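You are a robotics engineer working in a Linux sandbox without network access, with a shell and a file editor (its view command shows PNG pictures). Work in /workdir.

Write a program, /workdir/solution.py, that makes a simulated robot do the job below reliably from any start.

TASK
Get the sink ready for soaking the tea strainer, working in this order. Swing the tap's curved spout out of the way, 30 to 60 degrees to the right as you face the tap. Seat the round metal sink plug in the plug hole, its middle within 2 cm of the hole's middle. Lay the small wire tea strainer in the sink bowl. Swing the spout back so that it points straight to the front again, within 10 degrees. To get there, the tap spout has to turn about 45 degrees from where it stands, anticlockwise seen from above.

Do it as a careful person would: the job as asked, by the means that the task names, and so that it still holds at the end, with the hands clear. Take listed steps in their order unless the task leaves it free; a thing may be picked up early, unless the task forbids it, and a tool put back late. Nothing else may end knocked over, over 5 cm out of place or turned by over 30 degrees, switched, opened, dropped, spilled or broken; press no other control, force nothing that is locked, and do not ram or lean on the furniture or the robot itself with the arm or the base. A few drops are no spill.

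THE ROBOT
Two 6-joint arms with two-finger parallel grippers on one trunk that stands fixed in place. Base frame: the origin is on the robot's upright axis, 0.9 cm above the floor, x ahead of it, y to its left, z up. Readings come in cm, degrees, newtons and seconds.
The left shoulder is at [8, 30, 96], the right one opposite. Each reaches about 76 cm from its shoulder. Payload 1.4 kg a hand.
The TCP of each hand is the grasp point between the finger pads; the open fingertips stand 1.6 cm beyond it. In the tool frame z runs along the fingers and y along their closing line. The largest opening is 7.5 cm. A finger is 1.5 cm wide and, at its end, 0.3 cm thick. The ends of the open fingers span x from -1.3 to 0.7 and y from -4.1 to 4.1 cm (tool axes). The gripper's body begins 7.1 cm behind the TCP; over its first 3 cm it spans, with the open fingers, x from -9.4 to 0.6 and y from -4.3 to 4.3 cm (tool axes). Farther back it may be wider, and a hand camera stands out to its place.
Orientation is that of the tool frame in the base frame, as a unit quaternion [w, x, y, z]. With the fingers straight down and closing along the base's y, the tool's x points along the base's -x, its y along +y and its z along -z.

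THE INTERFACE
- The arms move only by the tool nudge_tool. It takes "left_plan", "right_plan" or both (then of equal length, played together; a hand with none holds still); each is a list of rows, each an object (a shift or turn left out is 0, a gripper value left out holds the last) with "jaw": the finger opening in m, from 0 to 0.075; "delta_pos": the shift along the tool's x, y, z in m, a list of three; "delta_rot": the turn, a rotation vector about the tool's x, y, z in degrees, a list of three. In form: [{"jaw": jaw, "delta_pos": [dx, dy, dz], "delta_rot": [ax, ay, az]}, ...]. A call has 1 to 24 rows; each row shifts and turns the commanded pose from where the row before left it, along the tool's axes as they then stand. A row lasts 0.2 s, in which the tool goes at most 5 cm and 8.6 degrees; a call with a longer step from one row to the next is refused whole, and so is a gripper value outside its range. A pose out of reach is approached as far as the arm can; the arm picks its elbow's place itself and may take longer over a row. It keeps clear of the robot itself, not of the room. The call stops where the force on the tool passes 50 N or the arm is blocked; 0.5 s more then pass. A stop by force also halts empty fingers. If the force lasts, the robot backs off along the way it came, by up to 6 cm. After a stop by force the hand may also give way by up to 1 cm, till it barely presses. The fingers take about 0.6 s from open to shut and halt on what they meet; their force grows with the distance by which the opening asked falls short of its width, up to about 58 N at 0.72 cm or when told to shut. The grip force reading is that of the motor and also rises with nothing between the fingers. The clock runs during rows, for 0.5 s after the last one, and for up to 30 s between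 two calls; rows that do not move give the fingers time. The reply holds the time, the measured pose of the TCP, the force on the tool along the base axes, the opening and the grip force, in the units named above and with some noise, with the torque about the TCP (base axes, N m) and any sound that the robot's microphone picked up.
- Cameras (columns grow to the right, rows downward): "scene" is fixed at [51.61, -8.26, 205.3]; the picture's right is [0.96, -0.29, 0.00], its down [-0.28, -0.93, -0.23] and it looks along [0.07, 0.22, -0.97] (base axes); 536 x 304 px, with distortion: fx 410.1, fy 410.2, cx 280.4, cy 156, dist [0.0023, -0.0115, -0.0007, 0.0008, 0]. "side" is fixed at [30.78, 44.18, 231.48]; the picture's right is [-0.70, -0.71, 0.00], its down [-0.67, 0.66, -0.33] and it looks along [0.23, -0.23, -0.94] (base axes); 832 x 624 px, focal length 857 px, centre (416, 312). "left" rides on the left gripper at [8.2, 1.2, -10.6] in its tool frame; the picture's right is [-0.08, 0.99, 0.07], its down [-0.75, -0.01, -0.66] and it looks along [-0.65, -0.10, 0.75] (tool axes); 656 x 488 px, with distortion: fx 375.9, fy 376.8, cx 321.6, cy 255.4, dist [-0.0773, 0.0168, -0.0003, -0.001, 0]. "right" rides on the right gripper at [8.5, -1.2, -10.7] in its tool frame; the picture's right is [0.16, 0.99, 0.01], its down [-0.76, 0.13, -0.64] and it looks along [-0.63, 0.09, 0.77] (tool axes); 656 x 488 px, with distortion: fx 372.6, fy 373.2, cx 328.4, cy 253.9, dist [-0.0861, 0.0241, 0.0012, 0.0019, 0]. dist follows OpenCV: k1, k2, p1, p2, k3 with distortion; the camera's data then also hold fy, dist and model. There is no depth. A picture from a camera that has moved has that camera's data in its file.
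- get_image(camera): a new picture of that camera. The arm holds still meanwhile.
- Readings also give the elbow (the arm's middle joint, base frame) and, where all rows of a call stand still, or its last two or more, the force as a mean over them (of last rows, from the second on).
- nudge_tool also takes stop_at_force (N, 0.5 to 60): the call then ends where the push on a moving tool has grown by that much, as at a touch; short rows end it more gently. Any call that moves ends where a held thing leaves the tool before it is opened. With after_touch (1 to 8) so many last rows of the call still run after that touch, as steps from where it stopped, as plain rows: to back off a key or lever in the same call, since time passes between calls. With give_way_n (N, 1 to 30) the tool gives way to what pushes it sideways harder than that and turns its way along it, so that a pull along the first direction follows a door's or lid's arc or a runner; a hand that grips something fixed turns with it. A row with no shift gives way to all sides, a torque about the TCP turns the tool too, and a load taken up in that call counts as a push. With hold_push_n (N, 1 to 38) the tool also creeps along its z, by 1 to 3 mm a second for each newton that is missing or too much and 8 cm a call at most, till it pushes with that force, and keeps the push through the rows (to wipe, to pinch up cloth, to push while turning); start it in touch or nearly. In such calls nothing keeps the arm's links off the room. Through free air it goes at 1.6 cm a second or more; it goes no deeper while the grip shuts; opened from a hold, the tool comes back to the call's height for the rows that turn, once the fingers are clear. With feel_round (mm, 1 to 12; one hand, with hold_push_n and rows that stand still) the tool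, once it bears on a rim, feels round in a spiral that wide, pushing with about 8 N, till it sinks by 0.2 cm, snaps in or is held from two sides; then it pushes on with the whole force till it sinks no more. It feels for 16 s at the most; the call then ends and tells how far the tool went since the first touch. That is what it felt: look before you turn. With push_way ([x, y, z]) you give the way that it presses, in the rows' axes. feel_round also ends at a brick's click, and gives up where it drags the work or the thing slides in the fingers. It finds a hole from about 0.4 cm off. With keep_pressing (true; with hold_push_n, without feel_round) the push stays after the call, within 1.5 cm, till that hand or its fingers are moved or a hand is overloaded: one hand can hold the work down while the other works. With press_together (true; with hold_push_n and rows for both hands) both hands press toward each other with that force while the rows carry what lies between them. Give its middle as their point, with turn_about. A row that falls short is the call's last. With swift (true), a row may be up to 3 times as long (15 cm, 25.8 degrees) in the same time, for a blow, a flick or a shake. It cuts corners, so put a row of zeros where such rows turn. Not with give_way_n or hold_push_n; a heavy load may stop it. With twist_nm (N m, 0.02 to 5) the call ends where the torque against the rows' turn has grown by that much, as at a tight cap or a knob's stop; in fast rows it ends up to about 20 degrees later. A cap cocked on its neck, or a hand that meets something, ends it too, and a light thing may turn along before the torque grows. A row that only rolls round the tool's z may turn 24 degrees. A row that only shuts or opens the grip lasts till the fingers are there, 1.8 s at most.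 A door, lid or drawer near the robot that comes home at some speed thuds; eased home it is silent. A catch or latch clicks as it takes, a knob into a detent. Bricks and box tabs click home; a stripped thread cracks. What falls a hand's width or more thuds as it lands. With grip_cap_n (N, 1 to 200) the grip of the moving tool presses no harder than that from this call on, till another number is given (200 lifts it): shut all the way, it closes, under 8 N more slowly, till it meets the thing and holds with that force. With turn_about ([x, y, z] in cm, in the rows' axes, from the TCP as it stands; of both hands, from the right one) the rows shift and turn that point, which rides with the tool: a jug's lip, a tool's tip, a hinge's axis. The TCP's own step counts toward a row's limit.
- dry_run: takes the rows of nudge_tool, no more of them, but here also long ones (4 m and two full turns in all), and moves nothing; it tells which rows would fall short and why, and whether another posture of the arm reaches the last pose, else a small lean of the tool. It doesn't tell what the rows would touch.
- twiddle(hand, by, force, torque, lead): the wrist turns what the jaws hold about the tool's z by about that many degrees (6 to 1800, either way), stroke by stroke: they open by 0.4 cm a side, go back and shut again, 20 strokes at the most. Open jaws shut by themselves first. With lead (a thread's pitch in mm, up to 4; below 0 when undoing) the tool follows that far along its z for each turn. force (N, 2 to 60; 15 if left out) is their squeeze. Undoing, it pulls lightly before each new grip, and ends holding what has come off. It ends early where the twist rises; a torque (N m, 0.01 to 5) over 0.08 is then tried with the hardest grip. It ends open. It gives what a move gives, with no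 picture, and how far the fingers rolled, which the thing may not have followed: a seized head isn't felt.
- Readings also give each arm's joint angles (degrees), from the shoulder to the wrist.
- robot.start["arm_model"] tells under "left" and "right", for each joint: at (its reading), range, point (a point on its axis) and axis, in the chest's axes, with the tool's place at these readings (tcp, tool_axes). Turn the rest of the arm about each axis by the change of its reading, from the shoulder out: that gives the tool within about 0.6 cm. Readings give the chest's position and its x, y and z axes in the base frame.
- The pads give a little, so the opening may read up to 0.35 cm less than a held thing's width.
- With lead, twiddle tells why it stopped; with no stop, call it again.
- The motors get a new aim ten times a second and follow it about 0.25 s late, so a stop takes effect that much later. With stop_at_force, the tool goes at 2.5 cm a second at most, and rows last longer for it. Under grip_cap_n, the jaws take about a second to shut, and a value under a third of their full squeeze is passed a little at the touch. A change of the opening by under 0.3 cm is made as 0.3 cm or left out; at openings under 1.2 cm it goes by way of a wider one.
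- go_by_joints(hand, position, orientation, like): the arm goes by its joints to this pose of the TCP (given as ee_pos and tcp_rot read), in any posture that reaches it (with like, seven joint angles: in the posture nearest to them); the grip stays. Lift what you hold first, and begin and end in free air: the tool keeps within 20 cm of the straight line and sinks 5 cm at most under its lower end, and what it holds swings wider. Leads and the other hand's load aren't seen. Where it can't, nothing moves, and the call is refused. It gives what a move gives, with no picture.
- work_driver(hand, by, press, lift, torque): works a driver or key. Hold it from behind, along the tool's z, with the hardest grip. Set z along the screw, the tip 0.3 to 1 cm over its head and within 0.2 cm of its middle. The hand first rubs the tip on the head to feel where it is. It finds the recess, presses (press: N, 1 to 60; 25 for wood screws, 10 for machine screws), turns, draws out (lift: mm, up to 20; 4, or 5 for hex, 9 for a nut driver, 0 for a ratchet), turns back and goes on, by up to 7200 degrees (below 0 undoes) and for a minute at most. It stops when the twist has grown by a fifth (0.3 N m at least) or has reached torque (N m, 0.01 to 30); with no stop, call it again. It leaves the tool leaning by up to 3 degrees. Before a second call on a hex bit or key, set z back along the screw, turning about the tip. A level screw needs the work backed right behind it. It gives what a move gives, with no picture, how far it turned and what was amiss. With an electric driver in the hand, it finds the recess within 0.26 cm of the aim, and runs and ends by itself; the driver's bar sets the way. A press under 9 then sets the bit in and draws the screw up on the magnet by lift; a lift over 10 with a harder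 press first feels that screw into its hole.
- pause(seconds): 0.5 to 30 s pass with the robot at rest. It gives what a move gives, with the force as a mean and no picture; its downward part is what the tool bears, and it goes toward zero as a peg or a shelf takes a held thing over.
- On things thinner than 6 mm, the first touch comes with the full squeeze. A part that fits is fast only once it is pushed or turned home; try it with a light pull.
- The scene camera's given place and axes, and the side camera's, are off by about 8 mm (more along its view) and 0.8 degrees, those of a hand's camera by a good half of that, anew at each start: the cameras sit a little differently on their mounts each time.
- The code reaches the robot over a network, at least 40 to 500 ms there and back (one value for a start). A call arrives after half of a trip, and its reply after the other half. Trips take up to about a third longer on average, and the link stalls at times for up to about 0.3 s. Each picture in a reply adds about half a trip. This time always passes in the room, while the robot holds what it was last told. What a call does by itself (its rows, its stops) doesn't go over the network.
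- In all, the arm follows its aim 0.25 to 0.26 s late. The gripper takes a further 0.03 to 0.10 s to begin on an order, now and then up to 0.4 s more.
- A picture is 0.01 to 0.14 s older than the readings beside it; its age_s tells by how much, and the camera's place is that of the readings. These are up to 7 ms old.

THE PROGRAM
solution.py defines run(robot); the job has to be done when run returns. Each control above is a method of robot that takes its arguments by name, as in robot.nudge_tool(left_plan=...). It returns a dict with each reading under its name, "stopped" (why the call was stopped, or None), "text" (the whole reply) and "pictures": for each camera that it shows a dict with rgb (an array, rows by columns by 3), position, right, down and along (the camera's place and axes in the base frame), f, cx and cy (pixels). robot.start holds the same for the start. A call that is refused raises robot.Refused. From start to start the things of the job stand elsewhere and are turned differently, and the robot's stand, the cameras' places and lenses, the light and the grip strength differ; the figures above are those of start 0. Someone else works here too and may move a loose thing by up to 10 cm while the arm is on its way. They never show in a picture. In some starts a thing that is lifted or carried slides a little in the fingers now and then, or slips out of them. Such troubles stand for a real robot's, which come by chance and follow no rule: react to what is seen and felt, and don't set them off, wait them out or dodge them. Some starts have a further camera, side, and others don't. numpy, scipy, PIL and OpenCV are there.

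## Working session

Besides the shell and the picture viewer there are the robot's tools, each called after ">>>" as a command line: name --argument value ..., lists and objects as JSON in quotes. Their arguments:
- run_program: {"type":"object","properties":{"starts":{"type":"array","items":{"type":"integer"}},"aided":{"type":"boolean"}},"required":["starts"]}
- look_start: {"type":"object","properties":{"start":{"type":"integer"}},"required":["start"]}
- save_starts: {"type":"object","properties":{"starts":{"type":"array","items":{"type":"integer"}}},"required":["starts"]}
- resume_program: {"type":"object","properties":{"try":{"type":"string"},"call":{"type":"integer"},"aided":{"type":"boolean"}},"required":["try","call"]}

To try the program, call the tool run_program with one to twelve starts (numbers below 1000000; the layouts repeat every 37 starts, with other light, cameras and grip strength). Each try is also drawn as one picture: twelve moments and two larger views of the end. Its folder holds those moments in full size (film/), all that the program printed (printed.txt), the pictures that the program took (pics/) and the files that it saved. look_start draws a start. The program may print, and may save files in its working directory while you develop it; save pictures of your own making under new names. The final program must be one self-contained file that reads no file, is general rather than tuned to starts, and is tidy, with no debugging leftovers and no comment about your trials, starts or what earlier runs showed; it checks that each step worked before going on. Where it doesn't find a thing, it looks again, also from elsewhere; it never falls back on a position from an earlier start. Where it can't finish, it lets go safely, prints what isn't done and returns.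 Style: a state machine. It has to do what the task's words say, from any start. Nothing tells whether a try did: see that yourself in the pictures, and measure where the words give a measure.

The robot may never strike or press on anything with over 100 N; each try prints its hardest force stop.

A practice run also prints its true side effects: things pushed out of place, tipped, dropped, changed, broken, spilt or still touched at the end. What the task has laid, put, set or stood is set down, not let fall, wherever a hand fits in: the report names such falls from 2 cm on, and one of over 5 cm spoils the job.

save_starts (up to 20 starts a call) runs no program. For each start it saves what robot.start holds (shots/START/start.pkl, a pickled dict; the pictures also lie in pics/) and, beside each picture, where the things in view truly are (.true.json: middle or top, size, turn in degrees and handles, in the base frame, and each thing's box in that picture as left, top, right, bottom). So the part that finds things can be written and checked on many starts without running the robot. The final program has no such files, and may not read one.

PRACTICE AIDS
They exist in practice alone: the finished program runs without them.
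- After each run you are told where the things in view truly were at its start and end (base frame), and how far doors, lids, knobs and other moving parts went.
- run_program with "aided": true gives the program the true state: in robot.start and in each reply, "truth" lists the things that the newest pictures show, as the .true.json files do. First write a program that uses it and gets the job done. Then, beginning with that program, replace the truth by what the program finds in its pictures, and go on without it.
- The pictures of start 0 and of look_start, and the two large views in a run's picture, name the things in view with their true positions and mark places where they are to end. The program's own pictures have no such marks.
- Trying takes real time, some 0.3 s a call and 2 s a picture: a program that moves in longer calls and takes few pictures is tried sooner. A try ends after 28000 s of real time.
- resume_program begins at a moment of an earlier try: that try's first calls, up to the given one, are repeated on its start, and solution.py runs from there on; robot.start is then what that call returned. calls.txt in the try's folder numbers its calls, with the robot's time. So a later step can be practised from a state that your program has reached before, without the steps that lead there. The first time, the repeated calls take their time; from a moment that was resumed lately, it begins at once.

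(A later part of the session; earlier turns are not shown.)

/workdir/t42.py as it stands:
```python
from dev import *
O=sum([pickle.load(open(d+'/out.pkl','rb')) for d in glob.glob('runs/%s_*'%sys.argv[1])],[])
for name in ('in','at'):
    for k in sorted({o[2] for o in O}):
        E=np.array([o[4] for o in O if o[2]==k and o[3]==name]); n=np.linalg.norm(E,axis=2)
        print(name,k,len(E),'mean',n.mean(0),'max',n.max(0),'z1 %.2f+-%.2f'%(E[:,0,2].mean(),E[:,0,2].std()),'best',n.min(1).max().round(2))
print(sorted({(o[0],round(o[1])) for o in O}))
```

```bash
cd /workdir && cat src/e_find.py src/f_things.py src/c_room.py
```

```text
# ---------------------------------------------------------------- finding the fingers and the sink

def best_apart(trials, scores, apart, count):
    """Indices of the best trials that differ from one another by at least apart in some parameter."""
    order, chosen = np.argsort(-scores)[:20000], []
    while len(order) and len(chosen) < count:
        chosen.append(order[0])
        order = order[(np.abs(trials[order] - trials[order[0]]) >= apart).any(1)]
    return chosen


def finger_outline(opening):
    edges = (((0.5, 0.29, 1.5), (0.6, 0.71, -1.2), 18), ((0.6, 0.71, -1.2), (0.6, 1.87, -4.0), 18),
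             ((-1.06, 0.0, 1.2), (-4.55, 0.16, -3.0), 24), ((0.5, 0.03, 1.62), (0.5, 0.22, 1.62), 4))
    return strokes(*[(np.linspace(*edge) + (0, opening / 2, 0)) * (1, side, 1) for side in (-1, 1) for edge in edges])


def hand_mask(view, camera, opening):
    """Where the gripper covers its own camera's picture."""
    finger = np.array([(0.6, 0, 1.7), (0.6, 0.3, 1.7), (-1.1, 0, 1.3), (-6.5, 0.1, -4.5), (0.6, 2.3, -4.8),
                       (0.6, 2.3, -7.0), (-6.5, 2.3, -7.0), (-6.5, 0, -7.0)]) + (0, opening / 2, 0)
    mask = np.zeros((view.height, view.width), np.uint8)
    for part in (finger, finger * (1, -1, 1), grid((0.6, -9), (-4.6, 4.6), (-5.9, -11))):
        cv2.fillConvexPoly(mask, cv2.convexHull(np.int32(view.project(part, camera))), 1)
    return cv2.dilate(mask, np.ones((9, 9), np.uint8)) > 0


def fit_camera(picture, camera, opening):
    """The hand camera's place in the tool frame, corrected by where the open fingers show."""
    view = View(picture)
    view.frame = camera
    edges, outline = Edges(view), finger_outline(opening)
    shifts = grid(np.arange(-1.2, 1.21, 0.08), np.arange(-1.2, 1.21, 0.16), np.arange(-2, 2.1, 0.25)) @ camera[:3, :3].T
    scores = edges.match(outline[::2], pose(pos=shifts), 1.5)
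    fits = [small_pose(edges.settle(outline, small_pose, [0.5] * 3 + [0.004] * 3, np.r_[shifts[k], 0, 0, 0]))
            for k in best_apart(shifts, scores, 0.3, 6)]
    scores = edges.match(outline, np.array(fits))
    return inverse(fits[scores.argmax()]) @ camera


def rounded_box(centre, half, corner, height, step=0.25):
    points = []
    for k, signs in enumerate(((1, 1), (-1, 1), (-1, -1), (1, -1), (1, 1))):
        middle = np.r_[np.add(centre, np.subtract(half, corner) * signs), 0]
        points.append(circle(corner, height, 16, middle, (k * np.pi / 2, (k + 1) * np.pi / 2)))
    points = np.concatenate(points)[:65]
    run = np.r_[0, np.cumsum(np.linalg.norm(np.diff(points, axis=0), axis=1))]
    return np.stack([np.interp(np.arange(0, run[-1], step), run, column) for column in points.T], 1)


def in_sight(points, eye):
    """Which points the counter doesn't hide from eye."""
    if eye[2] <= RIM:
        return (points[..., 2] < COUNTER) & (box_distance(eye, (0, 0), (18.45, 22.97), 4.85) < 0)
    share = np.maximum(RIM - points[..., 2:3], 0) / (eye[2] - np.minimum(points[..., 2:3], RIM))
    at_rim = points[..., :3] + share * (eye - points[..., :3])
    return (points[..., 2] > COUNTER - 0.6) | (box_distance(at_rim, (0, 0), (18.45, 22.97), 4.85) < -0.3)


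def sink_outline(eye):
    lines = [rounded_box((3, 0), (25.5, 27), 2.4, 17.1), rounded_box((0, 0), (18.45, 22.97), 4.85, 16.92),
             rounded_box((0, 0), (17, 21.55), 4.15, 0.46), np.linspace((BACK, -60, COUNTER), (BACK, 40, COUNTER), 100),
             *[circle(radius, height, centre=HOLE) for radius, height in DRAIN_RINGS],
             *tube_sides(np.linspace(TAP + 27 * Z, TAP + 40 * Z, 30), SPOUT_RADIUS, eye),
             *tube_sides(np.linspace(TAP + 18.5 * Z, TAP + 25 * Z, 20), 1.8, eye)]
    outline = strokes(*lines)
    return outline[in_sight(outline, eye)]


def speckle_contrast(edges, frames, soft):
    """How much more speckled the counter round the sink shows than the steel rim, for each of the sink's frames."""
    stone = rounded_box((3, 0), (26.7, 28.7), 2, COUNTER, 3)
    steel = (3, 0, 0) + (stone - (3, 0, 0)) * (0.89, 0.88, 1)
    pairs = np.stack([stone, steel])
    maps = np.dstack([blur(edges.speckle, soft) / (blur(edges.open, soft) + 1e-3), edges.open])
    scores = []
    for part in np.array_split(frames, 1 + len(frames) // 1000):
        points = pairs @ part[:, None, :3, :3].transpose(0, 1, 3, 2) + part[:, None, None, :3, 3]
        found = sample(maps, edges.view.project(points))
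        scores.append(((found[:, 0, :, 0] - found[:, 1, :, 0]) * (found[..., 1].min(1) > 0.99)).mean(1))
    return np.concatenate(scores)


def find_sink(view):
    """The sink's frame from a fixed camera, searched all over the robot's reach; and the fit's score."""
    edges = Edges(view)
    usual_floor = 91.0 - COUNTER
    trials = grid(np.arange(10, 85, 2), np.arange(-95, 96, 2), [usual_floor], np.radians(np.arange(-72, 73, 4)))
    facing = trials[:, 0] * np.cos(trials[:, 3]) + trials[:, 1] * np.sin(trials[:, 3])
    trials = trials[(facing > 45) & (facing < 95)]
    frames = level_pose(*trials.T)
    rims = strokes(rounded_box((3, 0), (25.5, 27), 2, RIM, 5), rounded_box((0, 0), (18.45, 22.97), 4.85, COUNTER, 4))
    scores = speckle_contrast(edges, frames, 1.5) + edges.match(rims, frames, 2.5)
    fits = []
    for rough in frames[best_apart(trials, scores, (5, 5, 1, 0.12), 10)]:
        def place(six):
            return shifted(rough, COUNTER * Z) @ small_pose(six) @ pose(pos=-COUNTER * Z)

        values, score, _ = fit_sink(edges, place, np.array([2, 2, 1.5, 0.01, 0.01, 0.04]), 3)
        fits.append((place(values * (1, 1, 1, 0, 0, 1)), score))
    return max(fits, key=lambda fit: fit[1])


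def fit_sink(edges, place, spread, width=20):
    """The parameters of place that put the sink's outline on its edges, their score and their firmness."""
    rough = place(0 * spread)
    outline = edges.shown(sink_outline(carry(inverse(rough), edges.view.frame[:3, 3])), rough, 4)
    if len(outline) < 20:
        return 0 * spread, 0.0, None
    values, score = edges.search(outline, place, spread, width=width,
                                 bonus=lambda frames, soft: speckle_contrast(edges, frames, soft))
    slopes = edges.slopes(outline, place, spread, values)
    trust = np.clip(edges.response(*edges.trace(outline, place(values))), 0, 1) / 20
    return values, score, slopes.T * trust @ slopes


# ---------------------------------------------------------------- finding the spout, the plug and the strainer

def likeliest(fits):
    return max(fits, key=lambda fit: fit[1])


def find_spout(edges):
    """The spout's angle and its score: the streaks of the chrome run along the tube and end at its sides."""
    weights = {0.2: 0.15, 0.6: 0.15, SPOUT_RADIUS: 0.7, 1.7: -0.2, 2.1: -0.2}
    eye, angles, scores = edges.view.frame[:3, 3], np.radians(np.arange(-1, 75, 0.5)), []
    for angle in angles:
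        line = spout_line(angle)[16:]
        scores.append(sum(weight * edges.match(strokes(*tube_sides(line, radius, eye)), np.eye(4), 1)[0]
                          for radius, weight in weights.items()))
    return angles[np.argmax(scores)], max(scores)


def plug_outline():
    """The plug's edge, stem and knob as seen from its own +x."""
    near, far = (-1.45, 1.45), (np.pi - 1.45, np.pi + 1.45)
    return strokes(circle(PLUG_RADIUS, 0.33, 64), circle(0.5, 0.76, 8, span=near),
                   circle(0.91, 1.95, 16, span=near), circle(0.82, 2.5, 16, span=far))


def find_plug(edges, near=(0, 0), within=30):
    """The plug's frame, in the middle of its underside on the bowl's floor, and its score."""
    eye, outline = edges.view.frame[:3, 3], plug_outline()
    drain = strokes(*[circle(radius, height, 48, HOLE) for radius, height in DRAIN_RINGS])
    drain_seen = ndimage.median_filter(edges.response(*edges.trace(drain, np.eye(4)), 1), 9).clip(0, 0.5)
    knob = np.r_[circle(0.4, 1.2, 6), circle(0.8, 2.2, 10)]
    disc = np.r_[circle(1.5, 0.7, 10, span=(-2, 2)), circle(2.2, 0.6, 14, span=(-2.2, 2.2))]

    def facing(points):
        return pose(turn(Z, np.arctan2(eye[1] - points[..., 1], eye[0] - points[..., 0])), points)

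    def clues(frames, soft=0):
        """The chrome knob sparkles, the disc is smooth, and no ring of the drain may show through it."""
        covered = np.linalg.norm(frames[:, None, :2, 3] - drain[:, :2], axis=2) < PLUG_RADIUS - 0.2
        return (0.7 * (edges.speckle_at(knob, frames) - 0.5) - np.maximum(edges.speckle_at(disc, frames) - 0.43, 0)
                - covered @ drain_seen / 80)

    spots = grid(np.arange(-15, 15.1, 0.25), np.arange(-19.5, 19.6, 0.25), [0])
    spots = spots[in_sight(spots, eye) & (np.linalg.norm(spots[:, :2] - near[:2], axis=1) < within)]
    fits = [(None, 0.0)]
    if len(spots):
        frames = facing(spots)
        for spot in spots[best_apart(spots, edges.match(outline[::2], frames, 1.5) + clues(frames), 1.0, 6)]:
            shift, score = edges.search(outline, lambda by: facing(spot + by @ (X, Y)), (0.6, 0.6), softs=(2.5, 1.5, 1),
                                        bonus=clues, width=3)
            fits.append((pose(pos=spot + shift @ (X, Y)), score))
    return likeliest(fits)


def strainer_wire():
    """The handle's wire. The strainer's frame has its origin in the middle of the rim's top, the handle along -x."""
    side = np.r_[np.linspace((-3.6, 0.92, -0.1), (-5.3, 0.58, -0.1), 5)[:-1],
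                 np.linspace((-5.3, 0.58, -0.1), (-13.4, 0.78, -0.2), 22)]
    return np.r_[side, circle(0.78, -0.2, 8, (-13.4, 0, 0), (0.5 * np.pi, 1.5 * np.pi)), side[::-1] * (1, -1, 1)]


def openness(edges, frames):
    """1 where the strainer's rim shows as a wide ring, 0 where it is seen edge on and any line would fit it."""
    sight = unit(edges.view.frame[:3, 3] - frames[..., :3, 3])
    return np.clip((np.abs((sight * frames[..., :3, 2]).sum(-1)) - 0.15) / 0.25, 0, 1)


def strainer_score(edges, rim, handle, frames, soft=0):
    parts = np.array([edges.match(rim, frames, soft), edges.match(handle, frames, soft)])
    return 0.75 * parts.min(0) + 0.25 * parts.max(0)


def find_strainer(edges, level, lying):
    """The strainer's frame on the counter or on the bowl's floor, and its score."""
    spots = grid(np.arange(-30, 26, 0.35), np.arange(-64, 20, 0.35), [level])
    spots = spots[(level_under(spots) == level) & (room_distance(spots + 3.5 * Z) > 2.5)]
    cups = spots + lying[:3, 3]
    spots = spots[in_sight(cups, edges.view.frame[:3, 3]) & (sample(edges.open, edges.view.project(cups)) > 0.5)]
    if not len(spots):
        return None, 0.0
    rim, handle, scores, guesses = strokes(circle(3.37, 0, 32)), strokes(strainer_wire())[::2], [], []
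    for yaw in np.arange(10) * np.pi / 5:
        frames = level_pose(*spots.T, yaw) @ lying
        scores.append(edges.match(rim, frames, 1.5) * openness(edges, frames))
    for spot in spots[best_apart(spots, np.max(scores, 0), 0.8, 30)]:
        trials = grid((-0.25, 0, 0.25), (-0.25, 0, 0.25), [0], np.radians(np.arange(0, 360, 2.5))) + (*spot, 0)
        frames = level_pose(*trials.T) @ lying
        fitting = room_distance(frames[:, :3] @ (*STRAINER_FEET[0], 1)) > -1.5
        scores = strainer_score(edges, rim, handle, frames, 1.5) * openness(edges, frames) * fitting
        guesses += [(*trials[k], scores[k]) for k in best_apart(trials, scores, (9, 9, 9, 0.3), 3)]
    guesses = np.array(guesses)
    chosen = guesses[best_apart(guesses[:, :4], guesses[:, 4], (1.5, 1.5, 1.5, 0.15), 6), :4]
    rolled = abs(lying[2, 1])
    spread = (0.4, 0.4, 0.25, 0.04 + 0.1 * rolled, 0.02, 0.06)
    fits = [fit_strainer(edges, level_pose(*guess) @ lying, spread) for guess in chosen]
    return likeliest([(frame, score * openness(edges, frame) - 0.12 * rolled) for frame, score in fits])


def fit_strainer(edges, rough, spread, width=5):
    """Refines a rough frame of the strainer. Its wire shows at least two pixels wide."""
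    eye = carry(inverse(rough), edges.view.frame[:3, 3])
    thickness = np.hypot(0.08, 0.8 * np.linalg.norm(eye + 8 * X) / edges.view.focal[0])
    rim = strokes(circle(3.55, 0, 60), circle(3.16, 0, 52))
    handle = strokes(*tube_sides(strainer_wire(), thickness, eye))
    values, _ = edges.search(np.r_[rim, handle], lambda six: rough @ small_pose(six), spread,
                             softs=(2.5, 1.5, 1, 0.7), width=width)
    frame = rough @ small_pose(values)
    return frame, strainer_score(edges, rim, handle, frame)[0]


COUNTER_CELLS = grid(np.arange(-30, 12, 1.5), np.arange(-72, -28, 1.5), [COUNTER + 2.4])


def green_cells(edges):
    """For each cell of the counter: 1 where it shows green like the sponge and the brush, -1 where not, 0 unseen."""
    pixels = edges.view.project(COUNTER_CELLS)
    seen = sample(edges.open, pixels) > 0.99
    if seen.sum() < 200:
        return np.zeros(len(seen))
    green = sample(np.log(blur(np.float32(edges.view.rgb), 1.5) + 10), pixels) @ (-1, 1, 0)
    return seen * np.where(green - np.median(green[seen]) > 0.25, 1, -1)


def find_bottle(edges):
    """Where the washing-up liquid stands on the counter, and its score."""
    eye = edges.view.frame[:3, 3]
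    heights = np.arange(0.5, 18, 0.4)
    side = np.c_[0 * heights, np.interp(heights, (12, 14, 17, 18), (3.2, 2.7, 1.55, 1.45)), heights]
    outline = strokes(side, side * (1, -1, 1), *[circle(3.2, up, 12, span=(-1.1, 1.1)) for up in (0.1, 4.3, 10.2)])
    spots = grid(np.arange(-5, 28, 0.4), np.arange(-66, -30, 0.4), [COUNTER])
    scores = edges.match(outline[::2], level_pose(*spots.T, bearing(eye - spots)), 1.5)
    return spots[scores.argmax()], scores.max()


# ---------------------------------------------------------------- the sink unit's shape
# Sink frame: origin in the middle of the bowl's floor, x toward the tap, y to the left, z up.

COUNTER, RIM = 17.0, 17.3
FRONT, BACK, LEFT_WALL = -31.5, 30.4, 42.5
HOLE = np.array([3.0, 0.0, 0.0])
TAP = np.array([23.5, 0.0, 0.0])
SPOUT_REACH, SPOUT_BEND, SPOUT_MOUTH, SPOUT_RADIUS = 19.0, 42.8, 37.4, 1.05
DRAIN_RINGS = ((4.56, 0.0), (3.05, 0.0), (2.03, 0.2))
PLUG_RADIUS, PLUG_KNOB = 3.38, np.array([0.0, 0.0, 2.1])
PLUG_SPHERES = np.r_[np.c_[circle(2.8, 0.6, 8), np.full(8, 0.6)], [(0, 0, 1.7, 1.1)]]
STRAINER_SPHERES = np.r_[np.c_[circle(2.3, -1.0, 6), np.full(6, 1.4)], [(0, 0, -2.0, 1.9), (4.2, 0, -0.2, 0.6)],
                         grid((-6, -8.5, -11, -13.6), (-0.5, 0.5), [-0.1], [0.4])]
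STRAINER_FEET = np.r_[grid([-14], (-0.6, 0.6), (-0.3, 0.05)), circle(3.5, 0.05, 12), [(-0.9, 0, -3.8)]]
UPRIGHT = pose(turn(Y, np.radians(-13.8)), (0, 0, 3.9))
OVERTURNED = pose(turn(X, np.pi), (0, 0, 0.15))
LYINGS = np.r_[[UPRIGHT, OVERTURNED], pose(turn(Y, -0.21) @ turn(X, np.radians([-77, -54, 54, 77])), (0, 0, 3.6))]


def box_distance(points, centre, half, corner=0.0):
    """Signed distance to a box with rounded corners, in as many dimensions as centre has."""
    over = np.abs(points[..., :len(centre)] - centre) - half + corner
    return np.linalg.norm(np.maximum(over, 0), axis=-1) + np.minimum(over.max(-1), 0) - corner


def level_under(points):
    return np.where(box_distance(points, (0, 0), (18.45, 22.97), 4.85) < 0, 0.0, COUNTER)


def spout_line(angle):
    """The middle line of the spout from its foot to its mouth, swung anticlockwise by angle."""
    bend = np.linspace(0, np.pi, 25)
    rise, drop = np.linspace(27, SPOUT_BEND - 1, 12), np.linspace(SPOUT_BEND - 0.7, SPOUT_MOUTH, 8)
    out = np.r_[0 * rise, SPOUT_REACH / 2 * (1 - np.cos(bend)), 0 * drop + SPOUT_REACH]
    up = np.r_[rise, SPOUT_BEND + SPOUT_REACH / 2 * np.sin(bend), drop]
    return TAP + np.outer(out, turn(Z, angle) @ -X) + np.outer(up, Z)


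def spout_distance(points, angle):
    local = (points - TAP) @ turn(Z, angle)
    out, side, up = -local[..., 0], local[..., 1], local[..., 2]
    arc = np.hypot(out - SPOUT_REACH / 2, up - SPOUT_BEND) - SPOUT_REACH / 2
    mouth = np.hypot(out - SPOUT_REACH, np.maximum(SPOUT_MOUTH - up, 0))
    return np.hypot(np.where(up > SPOUT_BEND, arc, mouth), side) - SPOUT_RADIUS - 0.2


def room_distance(points):
    """Distance to the counter, the bowl, the walls, the shelf and the tap's body with its lever."""
    x, y, z = points[..., 0], points[..., 1], points[..., 2]
    beside = np.maximum(-box_distance(points, (0, 0), (17.3, 21.8), 4.5), FRONT - x)
    above = z - np.where(np.abs(y) < 27.5, RIM, COUNTER)
    top = np.hypot(np.maximum(beside, 0), np.maximum(above, 0)) + np.minimum(np.maximum(beside, above), 0)
    floor = np.maximum(z, FRONT - 4 - x)
    column = np.hypot(np.hypot(x - TAP[0], y), np.maximum(z - SPOUT_BEND, 0)) - 2.5
    lever = box_distance(points, (TAP[0], -4, 25), (2.5, 4, 9))
    shelf = box_distance(points, (20, -80, 76), (12, 60, 16))
    return np.min([top, floor, column, lever, shelf, BACK - x, LEFT_WALL - y], 0)


def arm_spheres(kin):
    """Spheres that cover the arm in the model's posture: rows of link, x, y, z, radius."""
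    _, shoulder, elbow, wrist = kin.points[:4]
    across, rows = kin.axes[1], []
    centre = carry(kin.tool, kin.centre_in_tool)
    tube = turn(across, np.arctan2(6, 24.5)) @ unit(wrist - elbow)
    motor = unit(kin.points[4] - centre)
    rows += [(1, *(shoulder + share * (elbow - shoulder)), 3.7) for share in (0.5, 0.67, 0.84, 1)]
    for side in (-1.2, 1.2):
        rows += [(2, *(wrist - back * tube + side * across), 1.8 if back else 3.0) for back in np.arange(0, 21, 2.5)]
    rows += [(3, *(centre + out * motor), 3.5) for out in (4, 7)]
    rows += [(3, *((centre + wrist) / 2), 3.8), (4, *centre, 3.2)]
    hand = [(-4.4, 0, -13, 3.0), (-4.4, 0, -10, 3.0)]
    hand += [(x, y, z, 1.2) for x, y, z in grid((-8.4, -4.4, -0.4), (-3.4, 3.4), (-9, -6.8))]
    rows += [(5, *carry(kin.tool, row[:3]), row[3]) for row in hand]
    return np.array(rows)


def camera_spheres(camera):
    """The hand camera and its stalk in the tool frame: rows of x, y, z, radius."""
    cube = camera[:3, 3] - 2.0 * camera[:3, 2]
    root = np.array([-2.0, 0.0, cube[2]])
    return np.array([(*cube, 1.8)] + [(*(root + share * (cube - root)), 0.8) for share in (0.3, 0.5, 0.7)])


def finger_spheres(opening, tips=True):
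    shape = [(-4.0, 0.7, -3.0, 0.8), (-0.4, 1.3, -5.3, 1.2), (-5.5, 1.3, -5.3, 1.2)]
    if tips:
        shape += [(-0.2, 0.15, 1.2, 0.4), (-0.1, 0.3, -1.2, 0.7), (-2.5, 0.3, -1.2, 0.5)]
    return np.array([(x, side * (opening / 2 + y), z, r) for x, y, z, r in shape for side in (-1, 1)])


def placed_spheres(frame, spheres):
    return np.c_[carry(frame, spheres[:, :3]), spheres[:, 3]]


def spheres_distance(points, spheres):
    distance, nearest = KDTree(spheres[:, :3]).query(points)
    return distance - spheres[nearest, 3]
```

```bash
cd /workdir && python t42.py 035; python t42.py 034; cat src/a_geom.py src/x_dev.py
```

```text
in ff.3 15 mean [0.34 0.41 0.48 0.37] max [0.87 0.94 1.28 0.75] z1 -0.16+-0.28 best 0.4
in ff0 15 mean [0.24 0.52 0.43 0.44] max [0.52 1.77 1.03 0.86] z1 -0.00+-0.18 best 0.52
in hold 15 mean [0.35 0.35 0.35 0.35] max [0.67 0.68 0.68 0.68] z1 -0.10+-0.31 best 0.67
at ff.3 15 mean [0.3  0.3  0.25 0.46] max [0.44 0.87 0.63 0.98] z1 0.08+-0.24 best 0.4
at ff0 15 mean [0.3  0.23 0.48 0.33] max [1.02 0.58 1.31 0.69] z1 0.02+-0.35 best 0.36
at hold 15 mean [0.29 0.28 0.28 0.28] max [0.68 0.67 0.67 0.67] z1 0.01+-0.27 best 0.67
[(50, 50), (50, 51), (50, 55), (60, 35), (60, 41), (66, 30), (66, 43), (66, 49), (69, 21), (69, 28), (69, 32), (70.5, 33), (70.5, 40), (70.5, 42)]
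in A 14 mean [0.41 0.46 0.57 0.42] max [1.93 1.24 1.37 1.37] z1 -0.17+-0.54 best 0.46
in B 14 mean [0.27 0.46 0.42 0.31] max [0.52 0.9  1.06 0.66] z1 -0.07+-0.19 best 0.32
in C 14 mean [0.25 0.37 0.45 0.44] max [0.66 0.9  1.03 0.93] z1 0.01+-0.23 best 0.26
in D 14 mean [0.23 0.42 0.5  0.44] max [0.56 0.99 0.81 0.85] z1 -0.11+-0.21 best 0.56
at A 14 mean [0.57 0.53 0.22 0.33] max [1.35 2.   0.44 0.86] z1 -0.09+-0.68 best 0.31
at B 14 mean [0.23 0.27 0.39 0.33] max [0.44 0.79 1.07 0.81] z1 -0.10+-0.18 best 0.26
at C 14 mean [0.33 0.35 0.64 0.38] max [0.72 1.15 1.47 1.19] z1 0.16+-0.28 best 0.48
at D 14 mean [0.27 0.38 0.41 0.42] max [0.71 1.53 0.84 0.95] z1 -0.07+-0.27 best 0.42
[(50, 49), (50, 50), (50, 52), (60, 34), (66, 30), (66, 34), (66, 40), (69, 27), (69, 30), (69, 33), (70.5, 32), (70.5, 40), (70.5, 42)]
from collections import Counter
from dataclasses import dataclass
from enum import Enum, auto
from itertools import chain

import cv2
import numpy as np
from scipy import ndimage
from scipy.sparse import csgraph
from scipy.spatial import KDTree
from scipy.spatial.transform import Rotation


# ---------------------------------------------------------------- geometry (cm, radians)

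def unit(v):
    v = np.asarray(v, float)
    return v / np.maximum(np.linalg.norm(v, axis=-1, keepdims=True), 1e-12)


def turn(axis, angle):
    """Rotation matrices about one axis, for one angle or many."""
    return Rotation.from_rotvec(np.multiply.outer(angle, unit(axis))).as_matrix()


def pose(rot=np.eye(3), pos=(0, 0, 0)):
    rot, pos = np.asarray(rot, float), np.asarray(pos, float)
    out = np.zeros(np.broadcast_shapes(rot.shape[:-2], pos.shape[:-1]) + (4, 4))
    out[..., :3, :3], out[..., :3, 3], out[..., 3, 3] = rot, pos, 1
    return out


def inverse(frame):
    return np.linalg.inv(frame)


def carry(frame, points):
    return np.asarray(points, float) @ frame[:3, :3].T + frame[:3, 3]


def shifted(frame, by):
    return pose(frame[..., :3, :3], frame[..., :3, 3] + np.asarray(by, float))


def rotvec(rot):
    return Rotation.from_matrix(rot).as_rotvec()


def small_pose(six):
    return pose(Rotation.from_rotvec(six[..., 3:]).as_matrix(), six[..., :3])


def between(first, last, shares):
    """Poses on the straight way from one pose to another."""
    shares = np.asarray(shares, float)[:, None]
    swing = rotvec(first[:3, :3].T @ last[:3, :3])
    rots = first[:3, :3] @ Rotation.from_rotvec(shares * swing).as_matrix()
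    return pose(rots, first[:3, 3] + shares * (last[:3, 3] - first[:3, 3]))


def gap(first, last):
    """Distance (cm) and angle (degrees) between two poses."""
    return (np.linalg.norm(last[:3, 3] - first[:3, 3]),
            np.degrees(np.linalg.norm(rotvec(first[:3, :3].T @ last[:3, :3]))))


def grid(*axes):
    return np.stack([a.ravel() for a in np.meshgrid(*axes, indexing="ij")], 1).astype(float)


X, Y, Z = np.eye(3)


def level_pose(x, y, z, yaw):
    return pose(turn(Z, yaw), np.stack(np.broadcast_arrays(x, y, z), -1))


def attitude(yaw, pitch, lean=0.0):
    """Tool rotations: the fingers pitched out from straight down toward yaw, their closing line leaned off level."""
    return turn(Z, yaw) @ turn(Y, -pitch) @ np.diag([-1.0, 1, -1]) @ turn(X, lean)


def bearing(direction):
    return np.arctan2(direction[..., 1], direction[..., 0])


def backed(tools, back, up):
    """Tool poses drawn back along the fingers and raised."""
    return shifted(tools, up * Z - back * tools[..., :3, 2])


def drawn_out(tool, back, up):
    """The same, but within the plane of the pads, so that they pass on both sides of what lies between them."""
    return shifted(backed(tool, back, up), -up * tool[2, 1] * tool[:3, 1])


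class Kinematics:
    """One arm: a yaw, three pitches, a wrist yaw and a roll, read from the robot's own arm model."""

    USED = [0, 1, 3, 4, 5, 6]

    def __init__(self, model, chest):
        self.at = np.radians(model["at"])[self.USED]
        self.limits = np.radians(model["range"])[self.USED]
        self.axes = unit(np.array(model["axis"])[self.USED])
        self.points = np.array(model["point"])[self.USED] + chest
        tool_rot = Rotation.from_matrix(np.array(model["tool_axes"]).T).as_matrix()
        self.tool = pose(tool_rot, np.array(model["tcp"]) + chest)
        foot, shoulder, elbow, wrist, yaw_point, roll_point = self.points
        centre = roll_point + self.axes[5] * ((yaw_point - roll_point) @ self.axes[5])
        self.foot = foot
        self.centre_in_tool = carry(inverse(self.tool), centre)
        ahead = np.cross(self.axes[1], Z)
        self.heading = np.arctan2(ahead[1], ahead[0])
        self.shoulder = np.array([(shoulder - foot) @ ahead, shoulder[2]])
        spans = np.array([elbow - shoulder, wrist - elbow, centre - wrist])
        self.lengths = np.hypot(spans @ ahead, spans[:, 2])
        self.pitches = np.arctan2(spans @ ahead, spans[:, 2]) % (2 * np.pi)
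        self.limits[2, 0] = self.at[2] - (self.pitches[1] - self.pitches[0]) + 0.03

    def links(self, joints):
        """How each link has moved from the model's posture: (postures, 6, 4, 4)."""
        joints = np.atleast_2d(joints)
        frames, frame = [], np.eye(4)
        for k in range(6):
            rot = turn(self.axes[k], joints[:, k] - self.at[k])
            frame = frame @ pose(rot, self.points[k] - rot @ self.points[k])
            frames.append(frame)
        return np.stack(frames, 1)

    def forward(self, joints):
        return self.links(joints)[:, 5] @ self.tool

    def solve(self, tools):
        """Elbow-up joints for tool poses, and whether the arm is long enough for them."""
        tools = tools.reshape(-1, 4, 4)
        rot = tools[:, :3, :3]
        centre = rot @ self.centre_in_tool + tools[:, :3, 3]
        ahead = unit((centre - self.foot) * [1, 1, 0])
        hand = np.arctan2((rot[:, :, 2] * ahead).sum(1), rot[:, 2, 2])
        upper, fore, last = self.lengths
        out = ((centre - self.foot) * ahead).sum(1) - self.shoulder[0] - last * np.sin(hand)
        up = centre[:, 2] - self.shoulder[1] - last * np.cos(hand)
        span = np.hypot(out, up)
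        bend = np.arccos(np.clip((span ** 2 - upper ** 2 - fore ** 2) / (2 * upper * fore), -1, 1))
        first = np.arctan2(out, up) - np.arctan2(fore * np.sin(bend), upper + fore * np.cos(bend))
        pitches = np.stack([first, first + bend, hand], 1) - self.pitches
        change = np.zeros((len(tools), 6))
        change[:, 0] = (np.arctan2(ahead[:, 1], ahead[:, 0]) - self.heading) * self.axes[0, 2]
        change[:, 1:4] = np.diff(pitches, axis=1, prepend=0)
        arm = turn(self.axes[0], change[:, 0]) @ turn(self.axes[1], pitches[:, 2])
        rest = arm.transpose(0, 2, 1) @ rot @ self.tool[:3, :3].T
        for k, probe in ((4, self.axes[5]), (5, self.axes[4])):
            moved = rest @ probe
            change[:, k] = np.arctan2(moved @ np.cross(self.axes[k], probe), moved @ probe)
            rest = turn(self.axes[k], -change[:, k]) @ rest
        middle = self.limits.mean(1)
        joints = (self.at + change - middle + np.pi) % (2 * np.pi) - np.pi + middle
        return joints, span < upper + fore

    def levers(self, joints):
        """How fast the TCP rises with each joint, in each posture."""
        heights = [self.forward(joints + step)[:, 2, 3] for step in 1e-4 * np.eye(6)]
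        return (heights - self.forward(joints)[:, 2, 3]).T / 1e-4

    def room(self, joints):
        return np.minimum(joints - self.limits[:, 0], self.limits[:, 1] - joints).min(-1)


# ---- dev logging (never in the final program)
import pickle, time as _time, traceback, sys
np.set_printoptions(precision=1,suppress=True,linewidth=200)
_D=dict(T={},S=None,log=[],state='')
def _tr(rep):
    for x in rep.get('truth') or []: _D['T'][x['name']]=x
    T=_D['T']
    if _D['S'] is None and 'sink bowl inside' in T and 'tap spout' in T:
        o=np.array(T['sink bowl inside']['top']); d=np.array(T['tap spout']['pivot'])-o; _D['S']=pose(turn(Z,np.arctan2(d[1],d[0])),o)
class _R:
    def __init__(s,r): s.r=r; s.start=r.start; s.Refused=r.Refused; _tr(r.start)
    def get_image(s,camera):
        rep=s.r.get_image(camera=camera); _tr(rep); _D['pic']=rep['pictures'][camera]; return rep
    def nudge_tool(s,**k):
        rep=s.r.nudge_tool(**k); _tr(rep); _D['n']=_D.get('n',0)+1; return rep
    def __getattr__(s,n): return getattr(s.r,n)
def _wrap(owner,name,after):
    f=owner[name] if isinstance(owner,dict) else getattr(owner,name)
    def g(*a,**k):
        r=None
        try: r=f(*a,**k); return r
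        finally: after(r,*a,**k)
    owner.__setitem__(name,g) if isinstance(owner,dict) else setattr(owner,name,g)
def _desc(t):
    R=t[:3,:3]; return '%s y%.0f p%.0f l%.0f'%(t[:3,3],np.degrees(np.arctan2(-R[0,1],R[1,1])),np.degrees(np.arctan2(-R[2,0],-R[2,2])),np.degrees(np.arcsin(R[2,1])))
def _played(r,a,*x,**k):
    if a.world.sink is None: return
    rep=a.reply; _D.setdefault('moves',[]).append(dict(h=a.side,aims=a.kin.solve(np.array(x[0]))[0],cmd=a.kin.solve(a.commanded)[0][0],q=a.joints,qm=a.kin.solve(a.measured)[0][0],F=a.force,T=rep[a.side+'_torque'],jaw=a.jaw,text=rep['text'])); who=[f.name for f in traceback.extract_stack() if f.name in('travel','settle','glide','set_jaw','release')]
    print('    ',who[0] if who else '',a.side[0],'t%.0f'%rep['time'],_desc(a.tool),'lag',a.commanded[:3,3]-a.measured[:3,3],'F',a.force.round(),'w',a.opening,rep[a.side+'_finger_force'],'cl%.1f'%a.clearance(a.joints[None],('plug','strainer'),4.5)[0],rep['stopped'] or '',*[l for l in rep['text'].split('\n') if not l.startswith(('left','right','time','chest','hardest'))])
def _looked(r,a):
    if r is None: return
    _D['log'].append(dict(h=a.side,tag=_D['state'],pic=_D['pic'],true=a.tool,cam=a.camera,q=a.joints,w=a.opening,T=dict(_D['T']),S=_D['S'],s=r[1],err=a.errors.copy(),sink=a.world.sink,loose=dict(a.world.loose),spout=a.world.spout,found=[]))
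    print('   look',len(_D['log'])-1,'%.2f'%r[1],_desc(a.tool))
def _found(kind,top=False):
    def f(r,*a,**k):
        if r is None or r[0] is None: return
        if not top and any(f.name=='scan' for f in traceback.extract_stack()): return
        T,S=_D['T'],_D['S']; v=r[0]; tr=''
        _D['log'][-1]['found'].append((kind,v,r[1]))
        try:
            if kind=='spout': v=np.degrees(v).round(1); tr=T['tap spout']['now']
            elif kind=='plug': v=v[:3,3]; tr=carry(inverse(S),T['plug']['centre'])-1.35*Z,T['plug']['tilt']
            else:
                v=carry(v,-4.75*X),round(np.degrees(bearing(v[:3,0]))),round(v[2,2]); t=T['tea strainer']
                tr=carry(inverse(S),t['centre'])+.4*Z,round(t['yaw']-np.degrees(bearing(S[:3,0]))),t['tilt']
        except Exception: pass
        print('   FOUND',kind,'%.2f'%r[1],v,'truth',tr)
    return f
_JOBLINE=Job.__init__.__code__.co_firstlineno
_wrap(Arm,'play',_played); _wrap(Arm,'look',_looked)
for _k,_n in (('spout','find_spout'),('plug','find_plug'),('fit','fit_strainer')): _wrap(globals(),_n,_found(_k))
_wrap(globals(),'find_sink',lambda r,*a:print('   sink %.2f'%r[1]+('(%.0f)'%gap(r[0],_D['S'])[0] if _D['S'] is not None else '')))
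_wrap(Thing,'plan_grip',lambda r,t,a,*x,**k:r and print('   plan',a.side,'%.1f'%r[0],*((_desc(t.grips().tools[r[1]]),t.grips().widths[r[1]]) if r[1] is not None else '')))
_wrap(Thing,'plan_drag',lambda r,t,a:r and print('   drag',a.side,'%.1f'%r[0],_desc(r[1][0])))
for _c,_k in ((Plug,'plug'),(Strainer,'str')): _wrap(_c,'scan',lambda r,*a,_k=_k:r and _found(_k,True)(max(r,key=lambda x:x[1])))
def _state(n):
    f=getattr(Job,n)
    def g(s): _D['state']=n; print('STATE',n); return f(s)
    g.__name__=n; setattr(Job,n,g)
for _s in State:
    if hasattr(Job,_s.name.lower()): _state(_s.name.lower())
_run=run
def run(robot):
    try: _run(_R(robot))
    except Exception as e:
        print('  '+traceback.format_exc()); print('CRASH',repr(e))
    finally:
        pickle.dump(_D['log'],open('log.pkl','wb')); pickle.dump(_D.get('moves'),open('moves.pkl','wb'))
_out=open('trace.txt','w'); _print=print
def print(*a):
    _print(*a,file=_out,flush=True)
    if not str(a[0]).startswith(('  ','STATE')): _print(*a)
```

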